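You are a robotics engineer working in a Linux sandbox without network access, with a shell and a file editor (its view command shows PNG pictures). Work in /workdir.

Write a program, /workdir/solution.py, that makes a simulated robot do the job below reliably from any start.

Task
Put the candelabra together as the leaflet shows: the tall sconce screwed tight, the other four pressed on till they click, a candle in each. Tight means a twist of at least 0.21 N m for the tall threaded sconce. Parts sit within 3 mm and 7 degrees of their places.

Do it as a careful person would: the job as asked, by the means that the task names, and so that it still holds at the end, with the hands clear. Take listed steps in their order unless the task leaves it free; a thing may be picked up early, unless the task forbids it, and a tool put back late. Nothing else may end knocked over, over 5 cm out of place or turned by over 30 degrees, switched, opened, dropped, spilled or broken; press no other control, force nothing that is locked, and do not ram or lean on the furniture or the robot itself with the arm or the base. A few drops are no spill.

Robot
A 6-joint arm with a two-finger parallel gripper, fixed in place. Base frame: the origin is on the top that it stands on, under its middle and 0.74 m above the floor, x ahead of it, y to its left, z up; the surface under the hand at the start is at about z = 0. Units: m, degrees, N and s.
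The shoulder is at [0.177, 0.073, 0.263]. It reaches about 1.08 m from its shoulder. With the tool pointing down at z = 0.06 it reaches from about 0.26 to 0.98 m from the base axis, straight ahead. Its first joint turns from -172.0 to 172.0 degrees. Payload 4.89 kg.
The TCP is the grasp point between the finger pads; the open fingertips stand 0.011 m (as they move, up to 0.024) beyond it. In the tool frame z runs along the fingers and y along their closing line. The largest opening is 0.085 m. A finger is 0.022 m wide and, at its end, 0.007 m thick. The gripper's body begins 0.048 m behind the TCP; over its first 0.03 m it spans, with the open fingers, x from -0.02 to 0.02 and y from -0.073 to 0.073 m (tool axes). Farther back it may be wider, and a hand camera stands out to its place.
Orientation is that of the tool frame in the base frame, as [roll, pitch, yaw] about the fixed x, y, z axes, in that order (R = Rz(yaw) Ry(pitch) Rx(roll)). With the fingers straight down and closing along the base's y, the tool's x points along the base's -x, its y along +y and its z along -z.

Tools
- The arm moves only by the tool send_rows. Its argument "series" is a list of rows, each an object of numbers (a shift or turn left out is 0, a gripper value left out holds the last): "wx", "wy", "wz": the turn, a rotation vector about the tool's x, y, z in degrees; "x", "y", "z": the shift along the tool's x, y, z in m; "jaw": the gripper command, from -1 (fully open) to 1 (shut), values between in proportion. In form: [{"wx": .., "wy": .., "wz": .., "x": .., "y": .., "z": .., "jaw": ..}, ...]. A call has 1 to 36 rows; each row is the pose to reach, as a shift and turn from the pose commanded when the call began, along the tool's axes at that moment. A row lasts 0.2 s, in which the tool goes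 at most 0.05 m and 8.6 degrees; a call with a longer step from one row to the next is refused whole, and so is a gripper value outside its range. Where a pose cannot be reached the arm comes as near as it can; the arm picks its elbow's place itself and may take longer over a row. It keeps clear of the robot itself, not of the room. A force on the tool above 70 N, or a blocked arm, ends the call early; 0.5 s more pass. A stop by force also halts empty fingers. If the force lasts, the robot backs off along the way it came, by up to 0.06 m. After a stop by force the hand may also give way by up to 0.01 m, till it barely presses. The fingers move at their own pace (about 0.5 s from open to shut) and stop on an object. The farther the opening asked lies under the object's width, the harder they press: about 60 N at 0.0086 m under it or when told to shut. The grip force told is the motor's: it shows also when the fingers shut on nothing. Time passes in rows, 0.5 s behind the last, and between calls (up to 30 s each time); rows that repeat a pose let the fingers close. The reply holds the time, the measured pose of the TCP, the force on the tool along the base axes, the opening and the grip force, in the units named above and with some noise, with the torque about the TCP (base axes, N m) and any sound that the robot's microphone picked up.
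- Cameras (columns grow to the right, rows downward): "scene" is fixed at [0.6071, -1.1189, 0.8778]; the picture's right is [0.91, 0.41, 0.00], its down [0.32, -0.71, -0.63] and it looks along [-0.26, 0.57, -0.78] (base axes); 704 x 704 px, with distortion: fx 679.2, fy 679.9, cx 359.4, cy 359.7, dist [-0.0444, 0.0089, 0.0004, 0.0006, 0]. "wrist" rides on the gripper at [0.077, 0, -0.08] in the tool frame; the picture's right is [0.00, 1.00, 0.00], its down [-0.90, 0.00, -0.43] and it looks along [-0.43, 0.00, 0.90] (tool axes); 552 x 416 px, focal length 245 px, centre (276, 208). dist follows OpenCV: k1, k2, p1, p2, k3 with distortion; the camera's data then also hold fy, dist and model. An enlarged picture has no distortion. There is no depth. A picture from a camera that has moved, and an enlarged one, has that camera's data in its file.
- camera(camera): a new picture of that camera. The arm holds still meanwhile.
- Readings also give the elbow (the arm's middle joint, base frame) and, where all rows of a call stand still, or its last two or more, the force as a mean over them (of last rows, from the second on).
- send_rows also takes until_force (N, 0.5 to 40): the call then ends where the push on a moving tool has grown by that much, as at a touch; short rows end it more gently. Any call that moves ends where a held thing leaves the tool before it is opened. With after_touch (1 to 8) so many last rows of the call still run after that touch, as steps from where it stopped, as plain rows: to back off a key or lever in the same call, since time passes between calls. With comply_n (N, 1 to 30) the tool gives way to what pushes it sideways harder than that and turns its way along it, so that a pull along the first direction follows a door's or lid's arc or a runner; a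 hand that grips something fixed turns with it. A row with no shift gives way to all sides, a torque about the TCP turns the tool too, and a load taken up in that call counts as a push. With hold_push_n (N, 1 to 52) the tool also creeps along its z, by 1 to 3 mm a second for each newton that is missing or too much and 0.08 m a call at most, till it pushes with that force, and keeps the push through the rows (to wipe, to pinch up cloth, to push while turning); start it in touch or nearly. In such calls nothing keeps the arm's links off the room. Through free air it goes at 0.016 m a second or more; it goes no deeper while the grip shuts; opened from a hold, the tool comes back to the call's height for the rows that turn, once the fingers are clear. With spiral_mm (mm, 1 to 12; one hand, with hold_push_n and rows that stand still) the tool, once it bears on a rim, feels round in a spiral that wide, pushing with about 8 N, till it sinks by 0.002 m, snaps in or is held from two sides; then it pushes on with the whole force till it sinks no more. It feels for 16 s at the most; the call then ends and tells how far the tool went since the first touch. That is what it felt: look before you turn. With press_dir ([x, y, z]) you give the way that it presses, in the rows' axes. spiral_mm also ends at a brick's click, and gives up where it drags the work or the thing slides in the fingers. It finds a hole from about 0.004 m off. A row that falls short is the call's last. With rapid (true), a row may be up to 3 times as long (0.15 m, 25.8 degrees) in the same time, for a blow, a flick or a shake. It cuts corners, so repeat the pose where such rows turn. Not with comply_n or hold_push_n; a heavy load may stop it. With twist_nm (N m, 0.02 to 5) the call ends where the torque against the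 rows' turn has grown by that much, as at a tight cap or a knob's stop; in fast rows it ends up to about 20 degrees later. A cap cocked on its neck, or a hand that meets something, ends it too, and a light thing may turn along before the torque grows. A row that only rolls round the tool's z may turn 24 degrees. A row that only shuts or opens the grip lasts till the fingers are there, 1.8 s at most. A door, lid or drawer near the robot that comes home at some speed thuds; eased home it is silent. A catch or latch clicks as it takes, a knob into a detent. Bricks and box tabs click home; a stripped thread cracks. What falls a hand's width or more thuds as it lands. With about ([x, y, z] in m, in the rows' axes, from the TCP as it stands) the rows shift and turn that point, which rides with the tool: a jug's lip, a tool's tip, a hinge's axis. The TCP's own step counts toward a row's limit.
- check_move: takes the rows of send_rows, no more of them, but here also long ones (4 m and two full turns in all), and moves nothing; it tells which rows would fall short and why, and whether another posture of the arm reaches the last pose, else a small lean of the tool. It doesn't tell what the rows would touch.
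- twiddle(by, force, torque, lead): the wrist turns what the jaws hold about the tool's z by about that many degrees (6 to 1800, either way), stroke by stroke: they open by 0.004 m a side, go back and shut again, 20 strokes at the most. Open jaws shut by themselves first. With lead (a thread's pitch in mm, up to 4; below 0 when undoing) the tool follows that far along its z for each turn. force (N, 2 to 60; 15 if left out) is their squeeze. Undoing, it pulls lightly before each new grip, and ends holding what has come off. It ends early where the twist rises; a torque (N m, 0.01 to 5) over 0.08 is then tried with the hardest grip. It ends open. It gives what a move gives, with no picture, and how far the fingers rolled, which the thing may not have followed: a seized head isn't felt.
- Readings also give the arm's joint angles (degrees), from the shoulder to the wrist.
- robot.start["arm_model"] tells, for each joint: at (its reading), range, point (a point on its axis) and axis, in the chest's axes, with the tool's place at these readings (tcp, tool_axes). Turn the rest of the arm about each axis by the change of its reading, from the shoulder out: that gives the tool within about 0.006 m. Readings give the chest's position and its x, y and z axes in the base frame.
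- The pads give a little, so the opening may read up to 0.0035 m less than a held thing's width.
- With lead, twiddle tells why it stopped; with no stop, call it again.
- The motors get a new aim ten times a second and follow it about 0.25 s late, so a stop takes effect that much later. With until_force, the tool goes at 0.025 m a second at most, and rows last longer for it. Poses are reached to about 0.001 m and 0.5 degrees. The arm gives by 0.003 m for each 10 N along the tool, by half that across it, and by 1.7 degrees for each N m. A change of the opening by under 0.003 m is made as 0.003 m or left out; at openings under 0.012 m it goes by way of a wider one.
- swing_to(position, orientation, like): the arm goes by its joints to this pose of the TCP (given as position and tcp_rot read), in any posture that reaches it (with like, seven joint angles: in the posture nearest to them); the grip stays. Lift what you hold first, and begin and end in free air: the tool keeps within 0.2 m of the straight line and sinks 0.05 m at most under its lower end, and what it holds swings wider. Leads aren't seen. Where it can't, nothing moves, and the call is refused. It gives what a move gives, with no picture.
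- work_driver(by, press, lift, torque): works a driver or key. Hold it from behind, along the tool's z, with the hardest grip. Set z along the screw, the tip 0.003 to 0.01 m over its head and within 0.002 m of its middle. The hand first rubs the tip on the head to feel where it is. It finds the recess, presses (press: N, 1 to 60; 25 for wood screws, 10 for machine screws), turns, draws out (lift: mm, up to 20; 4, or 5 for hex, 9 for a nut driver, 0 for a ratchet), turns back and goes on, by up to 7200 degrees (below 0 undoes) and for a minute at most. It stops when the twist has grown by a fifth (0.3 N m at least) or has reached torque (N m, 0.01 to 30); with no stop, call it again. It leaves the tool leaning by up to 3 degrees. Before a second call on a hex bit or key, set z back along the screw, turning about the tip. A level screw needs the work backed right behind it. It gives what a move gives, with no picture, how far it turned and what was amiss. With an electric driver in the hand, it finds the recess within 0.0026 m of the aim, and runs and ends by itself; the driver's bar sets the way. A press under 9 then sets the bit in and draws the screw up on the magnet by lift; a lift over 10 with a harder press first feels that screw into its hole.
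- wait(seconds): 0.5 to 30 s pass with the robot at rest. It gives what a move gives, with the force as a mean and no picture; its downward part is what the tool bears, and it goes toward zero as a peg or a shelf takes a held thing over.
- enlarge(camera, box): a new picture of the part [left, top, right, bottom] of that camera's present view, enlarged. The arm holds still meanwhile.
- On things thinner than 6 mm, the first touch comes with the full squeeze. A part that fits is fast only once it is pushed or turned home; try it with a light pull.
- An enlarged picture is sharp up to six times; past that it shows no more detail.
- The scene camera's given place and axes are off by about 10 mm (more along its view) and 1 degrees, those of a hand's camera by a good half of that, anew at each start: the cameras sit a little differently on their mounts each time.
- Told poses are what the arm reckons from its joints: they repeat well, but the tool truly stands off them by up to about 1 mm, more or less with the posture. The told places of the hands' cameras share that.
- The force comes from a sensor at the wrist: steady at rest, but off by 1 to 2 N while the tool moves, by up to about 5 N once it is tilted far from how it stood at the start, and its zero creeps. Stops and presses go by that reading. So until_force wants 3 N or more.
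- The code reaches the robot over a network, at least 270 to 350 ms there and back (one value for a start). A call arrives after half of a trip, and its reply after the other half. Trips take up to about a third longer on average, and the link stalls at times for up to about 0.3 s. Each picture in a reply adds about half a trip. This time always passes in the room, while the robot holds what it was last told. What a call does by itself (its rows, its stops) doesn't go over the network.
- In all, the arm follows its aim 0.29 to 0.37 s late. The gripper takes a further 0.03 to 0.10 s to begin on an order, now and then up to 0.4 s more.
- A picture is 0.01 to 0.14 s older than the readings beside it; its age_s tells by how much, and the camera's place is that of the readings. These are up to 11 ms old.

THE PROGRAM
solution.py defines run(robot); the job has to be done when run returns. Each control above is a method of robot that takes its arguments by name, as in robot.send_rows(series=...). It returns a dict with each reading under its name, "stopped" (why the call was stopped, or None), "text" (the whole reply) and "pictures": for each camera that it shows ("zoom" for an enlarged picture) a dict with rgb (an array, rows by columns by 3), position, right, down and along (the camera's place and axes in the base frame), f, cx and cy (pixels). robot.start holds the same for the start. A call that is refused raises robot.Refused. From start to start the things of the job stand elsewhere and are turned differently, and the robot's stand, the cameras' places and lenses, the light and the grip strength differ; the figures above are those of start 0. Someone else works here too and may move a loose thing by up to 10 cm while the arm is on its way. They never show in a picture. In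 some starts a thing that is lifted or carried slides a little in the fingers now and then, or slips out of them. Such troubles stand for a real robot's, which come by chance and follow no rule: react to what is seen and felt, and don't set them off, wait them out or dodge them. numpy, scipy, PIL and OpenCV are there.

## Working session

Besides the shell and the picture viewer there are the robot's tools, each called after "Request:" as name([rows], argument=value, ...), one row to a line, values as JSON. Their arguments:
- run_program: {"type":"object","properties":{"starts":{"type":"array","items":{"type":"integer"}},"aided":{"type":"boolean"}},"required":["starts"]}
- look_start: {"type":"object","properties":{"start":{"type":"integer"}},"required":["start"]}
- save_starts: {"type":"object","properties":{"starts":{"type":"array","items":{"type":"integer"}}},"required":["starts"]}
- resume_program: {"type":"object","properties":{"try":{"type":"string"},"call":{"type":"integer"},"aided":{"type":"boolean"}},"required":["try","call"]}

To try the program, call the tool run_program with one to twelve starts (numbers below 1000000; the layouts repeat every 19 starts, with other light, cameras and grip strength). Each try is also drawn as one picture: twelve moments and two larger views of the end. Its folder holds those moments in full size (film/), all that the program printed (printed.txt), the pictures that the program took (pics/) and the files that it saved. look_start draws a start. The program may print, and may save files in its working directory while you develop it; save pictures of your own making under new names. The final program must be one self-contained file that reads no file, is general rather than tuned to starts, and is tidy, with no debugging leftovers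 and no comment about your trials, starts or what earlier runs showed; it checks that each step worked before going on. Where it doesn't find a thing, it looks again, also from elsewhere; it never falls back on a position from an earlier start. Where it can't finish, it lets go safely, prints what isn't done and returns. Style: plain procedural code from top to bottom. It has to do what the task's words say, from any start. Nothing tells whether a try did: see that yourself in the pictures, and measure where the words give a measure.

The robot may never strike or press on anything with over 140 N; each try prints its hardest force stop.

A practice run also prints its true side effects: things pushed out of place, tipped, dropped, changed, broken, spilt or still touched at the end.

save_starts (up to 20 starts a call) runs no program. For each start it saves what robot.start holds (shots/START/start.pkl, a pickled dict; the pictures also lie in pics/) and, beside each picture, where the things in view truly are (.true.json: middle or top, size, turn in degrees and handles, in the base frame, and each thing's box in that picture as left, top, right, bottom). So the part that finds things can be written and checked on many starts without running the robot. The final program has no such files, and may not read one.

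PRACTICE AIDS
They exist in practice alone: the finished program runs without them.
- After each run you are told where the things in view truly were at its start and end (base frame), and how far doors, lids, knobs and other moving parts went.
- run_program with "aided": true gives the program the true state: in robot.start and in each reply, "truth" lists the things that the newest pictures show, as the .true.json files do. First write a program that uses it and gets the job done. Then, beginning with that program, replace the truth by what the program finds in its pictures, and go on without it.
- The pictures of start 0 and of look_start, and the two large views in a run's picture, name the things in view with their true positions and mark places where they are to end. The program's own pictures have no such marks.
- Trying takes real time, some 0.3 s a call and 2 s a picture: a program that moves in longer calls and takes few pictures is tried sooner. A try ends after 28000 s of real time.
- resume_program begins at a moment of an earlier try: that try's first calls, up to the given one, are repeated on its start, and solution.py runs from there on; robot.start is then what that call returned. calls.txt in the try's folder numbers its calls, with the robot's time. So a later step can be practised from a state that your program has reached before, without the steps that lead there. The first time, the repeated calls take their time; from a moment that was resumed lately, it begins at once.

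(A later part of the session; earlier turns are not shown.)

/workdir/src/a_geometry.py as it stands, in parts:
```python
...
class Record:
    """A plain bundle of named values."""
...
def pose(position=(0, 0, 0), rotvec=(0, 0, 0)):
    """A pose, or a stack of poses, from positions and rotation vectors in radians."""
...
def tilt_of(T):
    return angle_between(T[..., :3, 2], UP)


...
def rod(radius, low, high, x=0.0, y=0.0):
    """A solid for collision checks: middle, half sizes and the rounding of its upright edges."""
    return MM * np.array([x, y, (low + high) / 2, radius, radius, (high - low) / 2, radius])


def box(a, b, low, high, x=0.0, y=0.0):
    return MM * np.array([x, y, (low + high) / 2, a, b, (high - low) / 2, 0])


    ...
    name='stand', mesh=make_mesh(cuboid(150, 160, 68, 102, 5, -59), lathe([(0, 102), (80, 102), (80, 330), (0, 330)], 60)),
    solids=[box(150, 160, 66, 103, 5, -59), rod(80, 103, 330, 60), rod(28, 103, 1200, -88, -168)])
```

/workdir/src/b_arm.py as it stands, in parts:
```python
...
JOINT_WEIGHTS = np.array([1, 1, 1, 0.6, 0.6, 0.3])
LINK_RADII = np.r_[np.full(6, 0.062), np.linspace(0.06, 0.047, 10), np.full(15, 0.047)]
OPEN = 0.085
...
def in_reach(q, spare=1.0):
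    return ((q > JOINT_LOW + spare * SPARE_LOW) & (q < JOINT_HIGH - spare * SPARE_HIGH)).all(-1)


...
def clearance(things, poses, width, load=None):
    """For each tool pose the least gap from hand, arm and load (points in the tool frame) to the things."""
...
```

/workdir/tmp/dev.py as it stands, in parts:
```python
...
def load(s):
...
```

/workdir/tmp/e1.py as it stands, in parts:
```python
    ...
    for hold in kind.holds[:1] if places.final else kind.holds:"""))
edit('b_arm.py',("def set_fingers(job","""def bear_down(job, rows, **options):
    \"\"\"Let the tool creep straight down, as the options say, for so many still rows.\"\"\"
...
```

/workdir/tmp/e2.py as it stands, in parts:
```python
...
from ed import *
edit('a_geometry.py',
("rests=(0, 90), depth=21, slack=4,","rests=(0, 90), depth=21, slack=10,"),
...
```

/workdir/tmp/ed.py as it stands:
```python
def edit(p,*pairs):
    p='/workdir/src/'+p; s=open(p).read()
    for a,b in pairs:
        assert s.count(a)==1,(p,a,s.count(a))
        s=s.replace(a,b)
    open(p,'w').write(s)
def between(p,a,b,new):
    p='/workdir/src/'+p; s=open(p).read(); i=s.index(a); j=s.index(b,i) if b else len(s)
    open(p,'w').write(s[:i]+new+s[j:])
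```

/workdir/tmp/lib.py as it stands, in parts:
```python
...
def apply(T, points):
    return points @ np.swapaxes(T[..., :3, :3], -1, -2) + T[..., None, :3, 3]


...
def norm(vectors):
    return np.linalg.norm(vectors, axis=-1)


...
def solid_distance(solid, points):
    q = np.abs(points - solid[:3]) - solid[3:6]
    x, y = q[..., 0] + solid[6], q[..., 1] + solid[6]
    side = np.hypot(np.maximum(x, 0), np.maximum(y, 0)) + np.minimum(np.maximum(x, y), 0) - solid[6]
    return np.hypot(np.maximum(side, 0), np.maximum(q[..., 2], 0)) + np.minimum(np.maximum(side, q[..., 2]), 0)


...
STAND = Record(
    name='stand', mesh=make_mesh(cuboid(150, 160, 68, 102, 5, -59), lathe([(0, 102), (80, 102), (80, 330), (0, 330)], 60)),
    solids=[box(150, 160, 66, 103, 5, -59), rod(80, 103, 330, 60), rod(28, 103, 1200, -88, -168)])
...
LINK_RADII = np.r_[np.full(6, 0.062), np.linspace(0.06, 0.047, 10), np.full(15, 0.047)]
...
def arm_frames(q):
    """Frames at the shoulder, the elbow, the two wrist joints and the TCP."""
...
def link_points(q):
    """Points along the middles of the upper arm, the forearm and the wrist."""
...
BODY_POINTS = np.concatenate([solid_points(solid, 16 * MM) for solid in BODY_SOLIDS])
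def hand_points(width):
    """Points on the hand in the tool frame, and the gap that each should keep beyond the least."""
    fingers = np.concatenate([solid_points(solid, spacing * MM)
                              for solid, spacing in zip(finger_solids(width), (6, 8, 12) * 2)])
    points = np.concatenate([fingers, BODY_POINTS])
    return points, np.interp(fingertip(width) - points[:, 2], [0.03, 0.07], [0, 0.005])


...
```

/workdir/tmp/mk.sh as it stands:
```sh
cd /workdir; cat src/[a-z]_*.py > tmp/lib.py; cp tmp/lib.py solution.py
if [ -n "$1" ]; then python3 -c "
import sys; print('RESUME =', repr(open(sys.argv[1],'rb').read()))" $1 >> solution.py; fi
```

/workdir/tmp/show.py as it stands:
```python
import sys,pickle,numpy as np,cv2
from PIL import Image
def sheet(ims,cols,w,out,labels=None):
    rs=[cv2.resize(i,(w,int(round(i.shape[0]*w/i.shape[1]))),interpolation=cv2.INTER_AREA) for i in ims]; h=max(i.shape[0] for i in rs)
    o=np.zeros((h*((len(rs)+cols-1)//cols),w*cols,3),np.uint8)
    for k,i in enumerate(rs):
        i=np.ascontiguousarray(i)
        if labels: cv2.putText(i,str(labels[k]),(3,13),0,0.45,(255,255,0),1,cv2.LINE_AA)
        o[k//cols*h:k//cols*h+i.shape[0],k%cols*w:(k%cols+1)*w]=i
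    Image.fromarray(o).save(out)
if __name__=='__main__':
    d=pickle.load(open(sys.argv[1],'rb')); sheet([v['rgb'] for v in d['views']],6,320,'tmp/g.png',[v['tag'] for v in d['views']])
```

```bash
cd /workdir && cat > tmp/k2.py <<'EOF'
from dev import *
from scipy.optimize import minimize
Q,Y,G,W=pickle.load(open('tmp/k1.pkl','rb'))
keep=(W=='')|np.char.startswith(W,'the arm'); Q,Y,G=Q[keep],Y[keep],G[keep]
L=link_points(Q); P=arm_frames(Q)[-1]; H=apply(P,hand_points(0.04)[0])
sel=(G==0)
def pole(p): return (np.hypot(L[sel][...,0]-p[0],L[sel][...,1]-p[1])-LINK_RADII).min(1)-p[2]
y=Y[sel]; high=L[sel][...,2].max(1)>0.84
def loss(p):
    d=pole(p)/0.002; return np.sum(np.minimum(np.logaddexp(0,np.where(y==1,d,-d)),4)[~high])
r=minimize(loss,[-0.088,-0.168,0.02],method='Nelder-Mead'); print(r.x*1000,r.fun); d=pole(r.x)*1000
print('fail',np.sort(d[(y==1)]).round()[::-1][:40]); print('ok',np.sort(d[y==0])[:20].round())
for i in np.flatnonzero((y==1)&(d>4)): print(np.degrees(Q[sel][i]).round(),d[i].round(),(L[sel][i,15]*1000).round(),(P[sel][i,:3,3]*1000).round())
print('ok high'); 
for i in np.flatnonzero((Y==0)&(L[...,2].max(1)>0.86)&(Q[:,0]<-1.4))[::25]: print(np.degrees(Q[i]).round(),(L[i,15]*1000).round())
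sh=arm_frames(Q)[0]; S=apply(sh,np.r_[np.linspace([0,0,0],[0,0.138,0],4),np.linspace([0,0.138,0.05],[0,0.138,0.2],4)])
st=lambda ids,pts:np.min([solid_distance(STAND.solids[i],pts) for i in ids],0)
F=dict(plate=st([0],H).min(1),base=st([1],H).min(1),platel=(st([0],L)-LINK_RADII).min(1),basel=(st([1],L)-LINK_RADII)[:,6:].min(1),own=norm(apply(P,BODY_POINTS[::5])[:,:,None]-L[:,None,:16]).min((1,2)),
  sh=norm(apply(P,BODY_POINTS[::5])[:,:,None]-S[:,None]).min((1,2)),shl=norm(L[:,16:,None]-S[:,None]).min((1,2)),elbow=(157-np.degrees(Q[:,2]))/1000)
rest=(G>0)&(Y==1)&(F['elbow']>0.002)&(F['plate']>0.005)&(F['base']>0.005)&(F['basel']>0.005)&(F['platel']>0.005)&(F['own']>0.062)
for i in np.flatnonzero(rest): print('  ',np.degrees(Q[i]).round(),' '.join('%s %.0f'%(k,v[i]*1000) for k,v in F.items()),(hand_points(0.04)[0][st([0,1],H[i]).argmin()]*1000).round(),(H[i][st([0,1],H[i]).argmin()]*1000).round())
for k,v in F.items(): print(k,np.percentile(v[Y==0],[0,0.1,0.5,1,2,5])*1000)
EOF
python3 tmp/k2.py
```

```text
[ -91.99 -175.52   15.85] 297.09503918112034
fail [83. 71. 70. 62. 62. 62. 60. 56. 53. 50. 45. 45. 42. 41. 41. 40. 39. 38. 36. 36. 32. 32. 31. 27. 26. 26. 23. 22. 22. 21. 21. 20. 20. 19. 19. 18. 17. 16. 15. 15.]
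ok [-5. -3. -3. -3. -2. -2. -2. -2. -2. -1. -1. -0. -0.  0.  0.  0.  0.  1.  1.  1.]
[-106.   -8.  136.  117.  115.   43.] 22.0 [ -10. -238.  444.] [   3. -304.  210.]
[-94.  48. 145. 199. 128. -28.] 62.0 [  44. -224.  166.] [  21. -341.  -14.]
[ 26. -41. 102.  92.  61. -91.] 20.0 [116.  27. 774.] [184. 339. 647.]
[-106.  -16.   92.   80.   85.  -54.] 31.0 [ -14. -254.  768.] [ 100. -411.  536.]
[-109.   28.  133.  155.  121. -149.] 12.0 [ -47. -311.  270.] [ -63. -390.   53.]
[-109.   23.  123.  166.   86.  -85.] 14.0 [ -64. -365.  327.] [  20. -581.  135.]
[ 19. -45. 155. 101.  93. 154.] 45.0 [123.  22. 426.] [139. 156. 171.]
[-109.  -17.   95.   79.   92.   48.] 15.0 [ -23. -242.  753.] [  59. -381.  514.]
[-106.   49.  152.  216.  116.  104.] 21.0 [  10. -171.  177.] [  -7. -324.   -8.]
[-109.  -18.   86.   75.   87.   -2.] 5.0 [ -17. -219.  813.] [  79. -388.  585.]
[-107.  -19.  100.   86.   86.   87.] 23.0 [ -12. -241.  723.] [ 100. -396.  489.]
[-101.   -7.   95.   93.  114.  134.] 50.0 [  -2. -332.  704.] [   9. -457.  495.]
[-111.   19.  127.  140.   92.   28.] 8.0 [ -67. -334.  339.] [  23. -446.   88.]
[-107.   41.  148.  217.  121.  104.] 10.0 [  -6. -210.  198.] [ -53. -393.   66.]
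[ 20. -40. 115. 123.  68. -95.] 40.0 [158.  36. 688.] [300. 326. 609.]
[-109.   21.  111.  117.  115.  -61.] 14.0 [ -83. -420.  400.] [ -67. -470.  163.]
[-109.  -17.  124.  109.   91.    7.] 13.0 [ -24. -240.  555.] [  61. -386.  317.]
[ 56. -17.  82.  53. 118.  81.] 36.0 [191. 193. 836.] [208. 249. 608.]
[-107.   11.  115.   74.   79.  124.] 26.0 [ -54. -381.  446.] [ 155. -310.  222.]
[-109.   24.  110.  134.   87.  -96.] 11.0 [ -92. -431.  379.] [  14. -574.  137.]
[-111.   -0.   68.   72.   82.  -77.] 11.0 [ -71. -337.  836.] [  42. -509.  606.]
[-111.   23.  100.   94.   84.   99.] 4.0 [-121. -463.  437.] [  39. -490.  179.]
[-110.  -17.   98.   88.   99.   66.] 17.0 [ -30. -250.  732.] [  17. -401.  506.]
[-113.  -16.  156.  111.   77.  -34.] 36.0 [   7. -126.  371.] [ 190. -174.  117.]
[-111.   10.  139.  146.   93.  -51.] 13.0 [ -39. -260.  349.] [  41. -386.  104.]
[-109.   27.  146.  218.   91.   33.] 9.0 [ -19. -230.  254.] [  24. -501.  156.]
[-109.  -16.  121.  107.   91.  -64.] 16.0 [ -25. -245.  571.] [  59. -388.  332.]
[ -98.  -10.   75.   42.   87. -104.] 62.0 [  22. -281.  844.] [ 169. -295.  583.]
[-103.   28.  117.  145.  106.  137.] 32.0 [ -36. -412.  319.] [   4. -523.   87.]
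[-113.    4.   61.   44.  119.  -45.] 4.0 [ -88. -353.  856.] [ -81. -378.  623.]
[-95. -10.  75.  64.  80. 114.] 70.0 [  34. -280.  846.] [ 201. -390.  606.]
[-107.    1.   67.   62.   92.   48.] 26.0 [ -48. -352.  839.] [  51. -463.  589.]
[ 39. -20. 112. 122. 113. 123.] 19.0 [254. 155. 645.] [382. 307. 498.]
[-103.  -12.   80.   69.   93.   45.] 45.0 [  -0. -267.  826.] [  93. -395.  586.]
[-107.   -1.  139.  140.   91.   42.] 22.0 [ -15. -244.  395.] [  76. -382.  155.]
[-112.    6.  132.   99.   67.  -65.] 8.0 [ -55. -285.  397.] [ 180. -316.  161.]
[-100.   -5.   70.   63.   90.  110.] 53.0 [   6. -312.  855.] [ 121. -429.  611.]
[  8. -48. 133.  53.  76. -79.] 83.0 [136.  10. 582.] [ 71. 195. 329.]
[-111.   -5.  120.   89.  108.  117.] 14.0 [ -54. -297.  524.] [   5. -310.  273.]
[-104.    5.   54.   59.   93.  -97.] 38.0 [ -27. -357.  892.] [  64. -487.  652.]
[-111.   -3.  126.   91.   97.   -6.] 13.0 [ -53. -287.  475.] [  57. -288.  218.]
[-111.  -13.   88.   65.   75.   18.] 15.0 [ -42. -260.  782.] [ 120. -387.  535.]
[  21.  -14.  111.   70.   61. -113.] 71.0 [324. 104. 630.] [228. 336. 396.]
[-109.  -16.   88.   42.   98.  -18.] 15.0 [ -25. -243.  791.] [  83. -244.  534.]
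[-98.  10. 120.  89.  72. 131.] 56.0 [   7. -372.  430.] [ 222. -327.  190.]
[-105.  -14.   83.   71.  115.   54.] 39.0 [  -7. -259.  813.] [  -5. -369.  598.]
[-109.   18.   75.  114.  110.    8.] 14.0 [-110. -496.  644.] [-119. -677.  467.]
[-106.   -3.  137.   99.   78.  102.] 27.0 [ -13. -248.  412.] [ 178. -246.  161.]
[ 42. -20. 156. 147. 105. -30.] 13.0 [154.  83. 379.] [213. 230. 168.]
[-112.   17.  118.   83.   85.  123.] 5.0 [ -88. -375.  395.] [ 100. -315.  166.]
[-108.  -21.  122.   97.   86.   36.] 11.0 [ -11. -222.  584.] [ 106. -347.  337.]
[-103.   -2.   68.   58.   84.  -11.] 42.0 [ -16. -329.  853.] [ 122. -431.  601.]
[ 40. -20.  72.  55. 107.  74.] 18.0 [189. 108. 903.] [235. 227. 678.]
[-109.  -14.  136.  117.  101.  -96.] 6.0 [ -14. -217.  471.] [  44. -322.  225.]
[  13.  -35.  109.   90.   62. -109.] 62.0 [187.  30. 722.] [282. 306. 544.]
[-109.   26.  120.  148.   63.   83.] 12.0 [ -74. -385.  321.] [ 121. -568.  111.]
[-109.   19.   94.  147.  115.   61.] 13.0 [-104. -471.  516.] [-142. -678.  393.]
[-107.  -15.   94.   81.   88.  -51.] 32.0 [ -20. -264.  746.] [  86. -408.  508.]
[-101.  -17.   86.   34.   92. -126.] 41.0 [  16. -234.  814.] [ 147. -204.  558.]
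[-107.    3.  142.  176.  140. -106.] 21.0 [ -13. -239.  366.] [-112. -382.  285.]
[-109.    1.  135.  137.   87. -123.] 19.0 [ -33. -264.  404.] [  71. -410.  164.]
[-99. -25.  91.  84.  67.  82.] 41.0 [  32. -175.  806.] [ 229. -373.  624.]
[-123.   47.   81.   82.   95.   63.] 9.0 [-281. -518.  315.] [-132. -495.   75.]
[ 36. -21. 108.  56.  86.  17.] 13.0 [251. 139. 684.] [135. 238. 425.]
[-110.   26.  100.  103.   68.   18.] 7.0 [-116. -472.  420.] [  92. -557.  175.]
[-110.   21.   79.  101.   80. -127.] 12.0 [-122. -507.  593.] [   8. -667.  358.]
[-112.   40.   91.  183.   87.  124.] 15.0 [-155. -524.  329.] [-118. -812.  258.]
[-111.   27.  115.  121.  124.  -43.] 4.0 [ -97. -407.  332.] [-107. -427.  109.]
[-109.   15.  147.  164.   45.  -98.] 7.0 [ -15. -221.  300.] [ 240. -419.  133.]
[-111.  -30.  124.   83.   78.  -50.] 9.0 [  -4. -166.  605.] [ 147. -283.  354.]
[ 14. -42. 154. 110.  84. -23.] 60.0 [136.  20. 430.] [184. 197. 186.]
[-108.    0.  140.  120.   76.  -38.] 15.0 [ -19. -238.  386.] [ 158. -307.  130.]
[-110.   24.   84.  145.  102.  100.] 8.0 [-129. -513.  534.] [-129. -751.  408.]
[ 45. -19.  90.  76. 104. 105.] 20.0 [226. 164. 793.] [259. 302. 568.]
[-111.   16.   63.   75.   90.   93.] 9.0 [-118. -466.  749.] [ -22. -592.  502.]
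ok high
[ -93.   17.   46.   31.  129. -142.] [  32. -469.  850.]
[-102.    4.   60.   35.   98.   28.] [ -18. -372.  862.]
[-99.  13.  49.  55.  90.  52.] [  -8. -435.  863.]
[-84. -15.  74.  28. 104. -23.] [  84. -225.  876.]
[-86.  16.  40.  20. 105.  38.] [  88. -443.  891.]
   [-21. -48. 149.  86.  66.  78.] plate 147 base 93 platel 244 basel 94 own 173 sh 86 shl 192 elbow 8 [-20. -72. -95.] [176. 128. 319.]
   [-64.  49. 139. 229.  86. -63.] plate 161 base 299 platel 9 basel 137 own 149 sh 328 shl 239 elbow 18 [  97.   17. -116.] [ 286. -313.   79.]
   [ 55.   1. 146.  95. 102.   3.] plate 13 base 11 platel 158 basel 85 own 138 sh 98 shl 207 elbow 11 [ 11. -27.  24.] [ 61.  91. 133.]
   [-40. -53. 148.  85. 101.   2.] plate 117 base 14 platel 239 basel 80 own 139 sh 74 shl 198 elbow 9 [ 97. -17. -80.] [139.  50. 333.]
   [-118.  -58.  131.   63.   93. -113.] plate 215 base 25 platel 225 basel 157 own 140 sh 133 shl 268 elbow 26 [11. 34. 17.] [124. -82. 337.]
   [-96. -37. 131.  54.  90. -92.] plate 190 base 44 platel 262 basel 142 own 146 sh 123 shl 255 elbow 26 [11. 34. 17.] [178. -38. 336.]
   [-68.  -9. 148.  83.  92.  30.] plate 54 base 12 platel 142 basel 75 own 142 sh 71 shl 191 elbow 9 [-19. -50. -13.] [148. -26. 184.]
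   [-67.  50. 137. 225.  78.  49.] plate 182 base 311 platel 8 basel 147 own 159 sh 335 shl 253 elbow 20 [   0.  -42. -170.] [ 316. -299.  126.]
   [  11.   61.  152.  245.  133. -106.] plate 126 base 155 platel 13 basel 33 own 74 sh 222 shl 167 elbow 5 [   0.   42. -170.] [277. 118. 132.]
   [  1. -17. 150.  90.  86. -48.] plate 36 base 26 platel 161 basel 65 own 153 sh 84 shl 188 elbow 7 [ 97. -17. -80.] [145.  63. 248.]
   [-38. -56. 141.  77.  80. -84.] plate 173 base 35 platel 230 basel 119 own 157 sh 108 shl 227 elbow 16 [ 97.  17. -80.] [170.   1. 349.]
   [ -35.  -34.  128.   47.   97. -103.] plate 212 base 21 platel 272 basel 142 own 136 sh 126 shl 256 elbow 29 [11. 20. 24.] [123.  63. 349.]
   [ 13.  63. 150. 263.  63. 136.] plate 165 base 221 platel 10 basel 39 own 160 sh 201 shl 143 elbow 7 [ -35.  -23. -170.] [275. 211. 130.]
   [ 10.  17. 153. 119.  91. 123.] plate 9 base 57 platel 68 basel 52 own 149 sh 134 shl 159 elbow 4 [-20.  40. -48.] [158. 110.  66.]
   [-80. -10. 150. 102. 114.  97.] plate 6 base 9 platel 126 basel 63 own 117 sh 103 shl 184 elbow 7 [11. 27. 24.] [ 115. -120.  109.]
   [-20. -62. 146.  88.  98. 139.] plate 144 base 38 platel 206 basel 94 own 143 sh 95 shl 207 elbow 11 [-56.  -6. -83.] [160.  48. 351.]
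   [-77.  54. 134. 238. 110. 150.] plate 151 base 306 platel 10 basel 161 own 117 sh 323 shl 243 elbow 23 [ -42.    0. -170.] [ 233. -345.  135.]
   [-85.  48. 142. 244. 108.  79.] plate 130 base 266 platel 15 basel 119 own 116 sh 284 shl 202 elbow 15 [   0.  -42. -170.] [ 190. -325.  170.]
   [-56. -10. 149.  92.  82. -13.] plate 60 base 54 platel 164 basel 66 own 163 sh 69 shl 190 elbow 8 [ 20. -72. -48.] [190. -35. 175.]
   [ 30.   4. 154. 115. 130. 107.] plate 7 base 6 platel 101 basel 40 own 100 sh 124 shl 159 elbow 3 [ 11. -34.  17.] [141.  29. 121.]
   [ -74.   47.  144.  191.  137. -109.] plate 29 base 188 platel 18 basel 112 own 91 sh 312 shl 219 elbow 13 [-20.  72. -95.] [ 154. -248.   70.]
   [ 47.  23. 150. 124. 109. 134.] plate 9 base 40 platel 104 basel 78 own 126 sh 177 shl 181 elbow 7 [-11. -34.   1.] [ 67. 107.  59.]
   [-54.  -4. 147.  86.  94. -32.] plate 27 base 15 platel 148 basel 77 own 148 sh 86 shl 201 elbow 10 [ 11. -34.  17.] [155.   9. 143.]
   [-67.  47. 143. 233. 123.  88.] plate 110 base 254 platel 17 basel 118 own 103 sh 288 shl 220 elbow 14 [-20. -72. -95.] [ 229. -301.  106.]
   [-82.  48. 146. 229. 100.  33.] plate 101 base 249 platel 16 basel 96 own 132 sh 300 shl 214 elbow 11 [  23.  -35. -170.] [ 206. -295.  146.]
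   [ 47.  43. 150. 197. 131. -83.] plate 99 base 157 platel 63 basel 74 own 81 sh 277 shl 183 elbow 7 [ 20.  72. -64.] [217. 178.  69.]
   [ -53.  -15.  153.  105.  108. -153.] plate 18 base 10 platel 156 basel 43 own 131 sh 114 shl 166 elbow 4 [-11.  27.  24.] [136. -48. 133.]
   [-88. -40. 141.  79.  97. 106.] plate 119 base 43 platel 254 basel 113 own 137 sh 100 shl 233 elbow 16 [-19. -50. -13.] [162. -68. 287.]
   [-109.  -62.  149.   92.   93.    6.] plate 117 base 36 platel 210 basel 84 own 147 sh 65 shl 189 elbow 8 [ 20. -72. -79.] [  77. -115.  327.]
   [-12. -32. 146.  84.  87.  55.] plate 89 base 40 platel 233 basel 100 own 150 sh 77 shl 209 elbow 11 [-20. -72. -48.] [160.  67. 269.]
   [-86. -48. 148.  90. 101.  10.] plate 96 base 31 platel 239 basel 86 own 137 sh 75 shl 196 elbow 9 [ 20. -72. -48.] [  98. -104.  291.]
   [-62.  49. 146. 230.  92.   1.] plate 148 base 242 platel 13 basel 96 own 149 sh 300 shl 212 elbow 11 [  97.  -17. -116.] [ 303. -207.   63.]
   [-26. -32. 141.  75.  78. -56.] plate 122 base 42 platel 265 basel 122 own 159 sh 106 shl 224 elbow 16 [ 97.   6. -80.] [173.  45. 327.]
   [ 23.   7. 153. 125.  94.  -4.] plate 11 base 60 platel 113 basel 48 own 148 sh 128 shl 162 elbow 4 [ 19. -50. -13.] [152. 112.  83.]
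   [-10.  56. 153. 245.  50.  95.] plate 183 base 221 platel 35 basel 36 own 184 sh 218 shl 163 elbow 4 [   0.  -42. -170.] [328. 140. 147.]
   [-51. -43. 146.  84.  99. -79.] plate 109 base 29 platel 257 basel 92 own 129 sh 81 shl 210 elbow 11 [ 97.  17. -80.] [140. -74. 331.]
   [ 13.  22. 145. 118.  94. -96.] plate 14 base 66 platel 115 basel 102 own 140 sh 186 shl 208 elbow 12 [ 19.  50. -13.] [147. 115.  87.]
   [-37. -16. 148.  83.  80.   2.] plate 59 base 41 platel 188 basel 78 own 163 sh 72 shl 192 elbow 9 [ 20. -72. -48.] [176.  31. 218.]
   [-24. -63. 143.  81.  93. 126.] plate 159 base 47 platel 206 basel 106 own 148 sh 91 shl 220 elbow 14 [-56. -17. -83.] [154.  58. 366.]
   [-30. -61. 138.  73.  83.  -3.] plate 187 base 42 platel 216 basel 133 own 163 sh 118 shl 242 elbow 19 [ 20. -72. -48.] [171.  33. 351.]
   [ -39.    1.  149.   98.   97. -115.] plate 16 base 12 platel 147 basel 68 own 136 sh 103 shl 190 elbow 8 [11. 34. 17.] [148.  27. 134.]
   [   3.   11.  148.  147.  108. -126.] plate 122 base 141 platel 195 basel 79 own 126 sh 247 shl 188 elbow 9 [-20.  72. -48.] [273.  60. 137.]
   [-71.  49. 139. 232.  60.  -1.] plate 187 base 310 platel 10 basel 139 own 185 sh 305 shl 237 elbow 18 [  35.  -23. -170.] [ 321. -296.  144.]
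   [-68.  49. 140. 219.  50.  48.] plate 191 base 300 platel 10 basel 131 own 187 sh 305 shl 246 elbow 17 [   0.  -42. -170.] [ 337. -271.  128.]
   [-39.  -8. 151.  95.  92. -23.] plate 10 base 20 platel 150 basel 53 own 149 sh 64 shl 178 elbow 6 [  0. -27.  24.] [161.  46. 111.]
   [-74. -47. 138.  73.  97.  52.] plate 158 base 22 platel 245 basel 122 own 137 sh 111 shl 244 elbow 19 [-10. -50. -13.] [145. -57. 315.]
   [-70.  49. 141. 225. 104. 115.] plate 132 base 273 platel 9 basel 124 own 131 sh 320 shl 237 elbow 16 [ -56.  -17. -122.] [ 244. -317.  106.]
   [ -30.  -63.  142.   79.   94. -137.] plate 165 base 14 platel 211 basel 110 own 145 sh 92 shl 224 elbow 15 [  7.  72. -48.] [146.  25. 340.]
   [-80. -52. 143.  73.  72.  84.] plate 186 base 77 platel 232 basel 110 own 165 sh 88 shl 211 elbow 14 [-56. -17. -83.] [202. -67. 332.]
   [  15.   13.  140.  116.   89. -117.] plate 73 base 133 platel 184 basel 123 own 145 sh 225 shl 235 elbow 17 [11. 34. 17.] [205. 155.  74.]
   [-61.  49. 144. 214.  66. -34.] plate 167 base 254 platel 11 basel 107 own 178 sh 310 shl 224 elbow 13 [  97.  -17. -116.] [ 319. -213.   38.]
   [-54. -27. 143.  83.  91.  74.] plate 106 base 43 platel 238 basel 112 own 145 sh 89 shl 224 elbow 14 [-20. -72. -48.] [182. -14. 286.]
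   [-86.  48. 145. 230.  86. 115.] plate 116 base 267 platel 17 basel 104 own 152 sh 303 shl 215 elbow 12 [ -30.  -30. -170.] [ 204. -315.  146.]
   [-19. -55. 128.  40. 109.  -2.] plate 238 base 11 platel 224 basel 139 own 113 sh 110 shl 246 elbow 29 [-11.  27.  24.] [ 61.  78. 341.]
   [ -8. -57. 151.  95.  89. -26.] plate 115 base 16 platel 214 basel 85 own 153 sh 69 shl 180 elbow 6 [  97.  -17. -104.] [128.  68. 330.]
   [ 57.  10.  73.  31. 106. -61.] plate 431 base 295 platel 295 basel 292 own 91 sh 325 shl 463 elbow 84 [-11.  27.  24.] [156. 302. 506.]
   [-69. -43. 125.  37.  82. -99.] plate 257 base 86 platel 253 basel 164 own 146 sh 132 shl 258 elbow 32 [ 11. -27.  24.] [213.  53. 353.]
   [-112.  -47.  145.   81.   75.   13.] plate 115 base 62 platel 247 basel 107 own 165 sh 88 shl 209 elbow 12 [ 20. -72. -95.] [ 125. -126.  327.]
   [ 39.   6. 149. 128.  68. -93.] plate 112 base 150 platel 184 basel 73 own 170 sh 191 shl 186 elbow 8 [ 97.  17. -80.] [153. 211. 124.]
   [-54. -46. 153. 104.  89.  25.] plate 105 base 56 platel 240 basel 65 own 146 sh 75 shl 164 elbow 4 [ 20. -72. -48.] [189. -43. 245.]
   [  5. -44. 150.  94.  85.  24.] plate 84 base 49 platel 231 basel 82 own 151 sh 81 shl 183 elbow 7 [ 20. -72. -48.] [141. 100. 255.]
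   [ 25.  -1. 143. 116. 105. -99.] plate 56 base 108 platel 196 basel 102 own 127 sh 195 shl 218 elbow 14 [-11.  27.  24.] [195. 138. 115.]
   [ -8. -64. 152.  94.  60. -61.] plate 187 base 65 platel 193 basel 82 own 178 sh 90 shl 176 elbow 5 [  97.   17. -116.] [143. 119. 324.]
   [-20. -26. 148.  88.  92.   5.] plate 57 base 31 platel 206 basel 79 own 148 sh 70 shl 198 elbow 9 [ 19. -50. -13.] [162.  43. 206.]
   [-79. -31. 150. 117. 134. 158.] plate 118 base 80 platel 233 basel 67 own 94 sh 173 shl 177 elbow 7 [-56. -17. -83.] [ 108. -153.  324.]
   [-48. -40. 148.  91.  85. 105.] plate 124 base 76 platel 253 basel 94 own 151 sh 92 shl 199 elbow 9 [-56. -17. -83.] [214. -26. 294.]
plate [-8.75 -1.42 10.91 22.38 41.04 83.37]
base [-10.93   6.4   24.7   41.14  62.59 102.9 ]
platel [  3.85  11.85  29.95  49.68  76.28 125.4 ]
basel [-1.    3.1   9.86 14.91 21.48 44.11]
own [11.52 38.84 53.78 61.26 69.16 83.86]
sh [ 68.73  82.61  96.21 109.28 132.23 175.25]
shl [113.22 117.84 123.54 127.95 135.51 157.09]
elbow [-3.18 -2.64 -2.   -1.43 -0.29  3.27]
```

```bash
cd /workdir && cat > tmp/e4.py <<'EOF'
import sys; sys.path.insert(0,'tmp')
from ed import *
edit('a_geometry.py',("solids=[box(150, 160, 66, 103, 5, -59), rod(80, 103, 330, 60), rod(28, 103, 1200, -88, -168)])",
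"solids=[box(150, 160, 66, 103, 5, -59), rod(85, 103, 330, 60), rod(115, 190, 350, 60),\n            rod(52, 103, 1200, -92, -175), rod(220, 870, 1200, -92, -175)])"))
edit('b_arm.py',("np.linspace(0.06, 0.047, 10), np.full(15, 0.047)]","np.linspace(0.06, 0.047, 10), np.full(11, 0.058), np.full(4, 0.047)]"))
EOF
python3 tmp/e4.py; sh tmp/mk.sh; cat > tmp/k3.py <<'EOF'
from dev import *
Q,Y,G,W=pickle.load(open('tmp/k1.pkl','rb'))
keep=((W=='')|np.char.startswith(W,'the arm'))&in_reach(Q); Q,Y,G=Q[keep],Y[keep],G[keep]
P=arm_frames(Q)[-1]; c=clearance([Record(kind=STAND,T=pose())],P,0.04)
print('fails',Y.sum(),'missed at 1mm',((Y==1)&(c>0.001)).sum(),'at 10',((Y==1)&(c>0.01)).sum(),'at 20',((Y==1)&(c>0.02)).sum(),'ok excluded',((Y==0)&(c<0.001)).mean())
for i in np.flatnonzero((Y==1)&(c>0.008)): print(np.degrees(Q[i]).round(),(c[i]*1000).round(),(P[i,:3,3]*1000).round(),round(180-tilt_of(P[i])))
EOF
python3 tmp/k3.py; (python3 tmp/p1.py 0 1 2 3 4 5 6 7 8 9 10 > tmp/o1.txt 2>&1 & python3 tmp/p1.py 11 12 13 14 15 16 17 18 > tmp/o2.txt 2>&1; wait; cat tmp/o1.txt tmp/o2.txt)
```

```text
fails 234 missed at 1mm 37 at 10 21 at 20 15 ok excluded 0.09866086757468238
[-101.   -7.   95.   93.  114.  134.] 14.0 [   9. -457.  495.] 25
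[  8. -48. 133.  53.  76. -79.] 21.0 [ 71. 195. 329.] 35
[  21.  -14.  111.   70.   61. -113.] 34.0 [228. 336. 396.] 39
[-98.  10. 120.  89.  72. 131.] 20.0 [ 222. -327.  190.] 44
[  13.  -35.  109.   90.   62. -109.] 26.0 [282. 306. 544.] 32
[ 14. -42. 154. 110.  84. -23.] 11.0 [184. 197. 186.] 7
[-21. -48. 149.  86.  66.  78.] 37.0 [242. 178. 231.] 29
[-96. -37. 131.  54.  90. -92.] 9.0 [186. -75. 328.] 39
[-56. -10. 149.  92.  82. -13.] 17.0 [243.  31. 148.] 47
[ 23.   7. 153. 125.  94.  -4.] 9.0 [135. 159.  61.] 35
[-24. -63. 143.  81.  93. 126.] 11.0 [212.  67. 283.] 3
[   3.   11.  148.  147.  108. -126.] 37.0 [330.  73.  70.] 21
[-80. -52. 143.  73.  72.  84.] 35.0 [279. -45. 271.] 25
[  15.   13.  140.  116.   89. -117.] 36.0 [228. 187.  73.] 37
[ 57.  10.  73.  31. 106. -61.] 51.0 [187. 323. 509.] 53
[-69. -43. 125.  37.  82. -99.] 37.0 [216.  58. 391.] 45
[-112.  -47.  145.   81.   75.   13.] 22.0 [ 202. -171.  245.] 22
[ 39.   6. 149. 128.  68. -93.] 33.0 [ 72. 300.  85.] 35
[-54. -46. 153. 104.  89.  25.] 16.0 [263. -46. 196.] 3
[  5. -44. 150.  94.  85.  24.] 9.0 [173. 165. 203.] 13
[ 25.  -1. 143. 116. 105. -99.] 53.0 [229. 153. 124.] 31
[ -8. -64. 152.  94.  60. -61.] 25.0 [227. 233. 269.] 31
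[-79. -31. 150. 117. 134. 158.] 28.0 [  66. -217.  258.] 44
[-48. -40. 148.  91.  85. 105.] 36.0 [262.   6. 211.] 17
0 18s foot moves 61 to [ 320. -560.    9.]; t0 l0 w12+8; foot stays; long  aside(t8 l8 w24+8 ->0 2.4s); tall  aside(t37 l52 w29+8 ->0 0.9s); drip  aside(t7 l7 w28+8 ->0 0.5s)
1 12s foot moves 48 to [ 460. -520.    0.]; t7 l0 w12+8; foot stays; tall  aside(t34 l60 w29+8 ->0 3.7s); drip  aside(t8 l7 w28+8 ->0 0.6s)
2 8s foot moves 30 to [640. 180.   9.]; t0 l0 w12+8; foot stays; tall  aside(t30 l60 w29+8 ->0 0.6s); candl t7 l7 w21+8
3 9s foot moves 64 to [ 460. -540.    0.]; t4 l0 w12+8; foot stays; tall  aside(t31 l60 w29+8 ->0 0.5s); drip  aside(t8 l7 w28+8 ->0 0.6s)
4 9s foot stays; tall  aside(t30 l60 w29+8 ->0 0.5s)
5 11s foot moves 42 to [ 240. -540.    9.]; t0 l0 w12+8; foot stays; short aside(t15 l15 w24+8 ->0 1.0s); tall  aside(t19 l60 w29+8 ->0 1.0s); drip  aside(t8 l7 w28+8 ->0 0.5s); candl t8 l8 w21+8
6 15s foot stays; long  aside(t15 l15 w24+8 ->0 1.2s); tall  aside(t17 l82 w29+8 ->90 4.6s); tall  aside(t45 l45 w29+8 ->0 0.5s); drip  aside(t7 l7 w28+8 ->0 0.9s); drip  aside(t15 l15 w28+8 ->0 0.6s)
7 9s foot stays; tall  aside(t32 l60 w29+8 ->0 1.7s); drip  aside(t8 l8 w28+8 ->0 0.6s)
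8 7s foot stays; tall  aside(t45 l45 w29+8 ->0 0.4s); drip  aside(t8 l8 w28+8 ->0 0.5s)
9 20s foot stays; tall  aside(t15 l90 w42+8 ->90 12.3s); tall  aside(t45 l45 w29+8 ->0 0.5s); drip  aside(t7 l7 w28+8 ->0 0.6s)
10 12s foot stays; tall  aside(t0 l90 w29+8 ->90 4.1s); tall  aside(t45 l45 w29+8 ->0 0.4s); drip  aside(t22 l22 w28+8 ->0 0.5s)
11 21s foot stays; short aside(t15 l15 w24+8 ->0 2.0s); tall  aside(t0 l90 w29+8 ->90 6.4s); tall  aside(t37 l52 w29+8 ->0 0.7s); candl t8 l8 w21+8
12 16s foot stays; long  aside(t10 l10 w24+8 ->0 5.6s); short aside(t15 l15 w24+8 ->0 0.7s); tall  aside(t42 l60 w29+8 ->0 1.6s); drip  aside(t22 l22 w28+8 ->0 0.6s)
13 62s foot stays; short aside(t15 l15 w24+8 ->0 0.9s); candl aside(t15 l15 w21+8 ->0 16.2s); candl aside(t7 l7 w21+8 ->0 14.7s); candl aside(t0 l0 w21+8 ->0 14.6s); tall  aside(t30 l90 w42+8 ->90 7.4s); tall  aside(t45 l45 w29+8 ->0 0.4s); candl t8 l8 w21+8
14 11s foot stays; tall  aside(t17 l82 w29+8 ->90 3.4s); tall  aside(t38 l52 w29+8 ->0 0.4s); drip  aside(t15 l15 w28+8 ->0 0.5s)
15 24s foot moves 124 to [720. 100.   0.]; t0 l0 w12+8; foot stays; long  aside(t7 l7 w24+8 ->0 1.2s); tall  aside(t23 l90 w42+8 ->90 12.2s); tall  aside(t45 l45 w29+8 ->0 0.6s); drip  aside(t8 l8 w28+8 ->0 0.5s); candl t7 l7 w21+8
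16 10s foot moves 38 to [ 460. -540.    0.]; t7 l0 w12+8; foot stays; tall  aside(t41 l60 w29+8 ->0 1.1s); drip  aside(t19 l30 w28+8 ->0 0.5s); drip  aside(t8 l7 w28+8 ->0 0.6s)
17 10s foot stays; tall  aside(t15 l90 w29+8 ->90 1.1s); tall  aside(t37 l52 w29+8 ->0 0.5s); drip  aside(t8 l7 w28+8 ->0 0.6s)
18 10s foot moves 143 to [ 280. -560.    9.]; t0 l0 w12+8; foot stays; long  aside(t10 l10 w24+8 ->0 2.1s); tall  aside(t44 l45 w29+8 ->0 0.5s); drip  aside(t8 l7 w28+8 ->0 0.5s)
```

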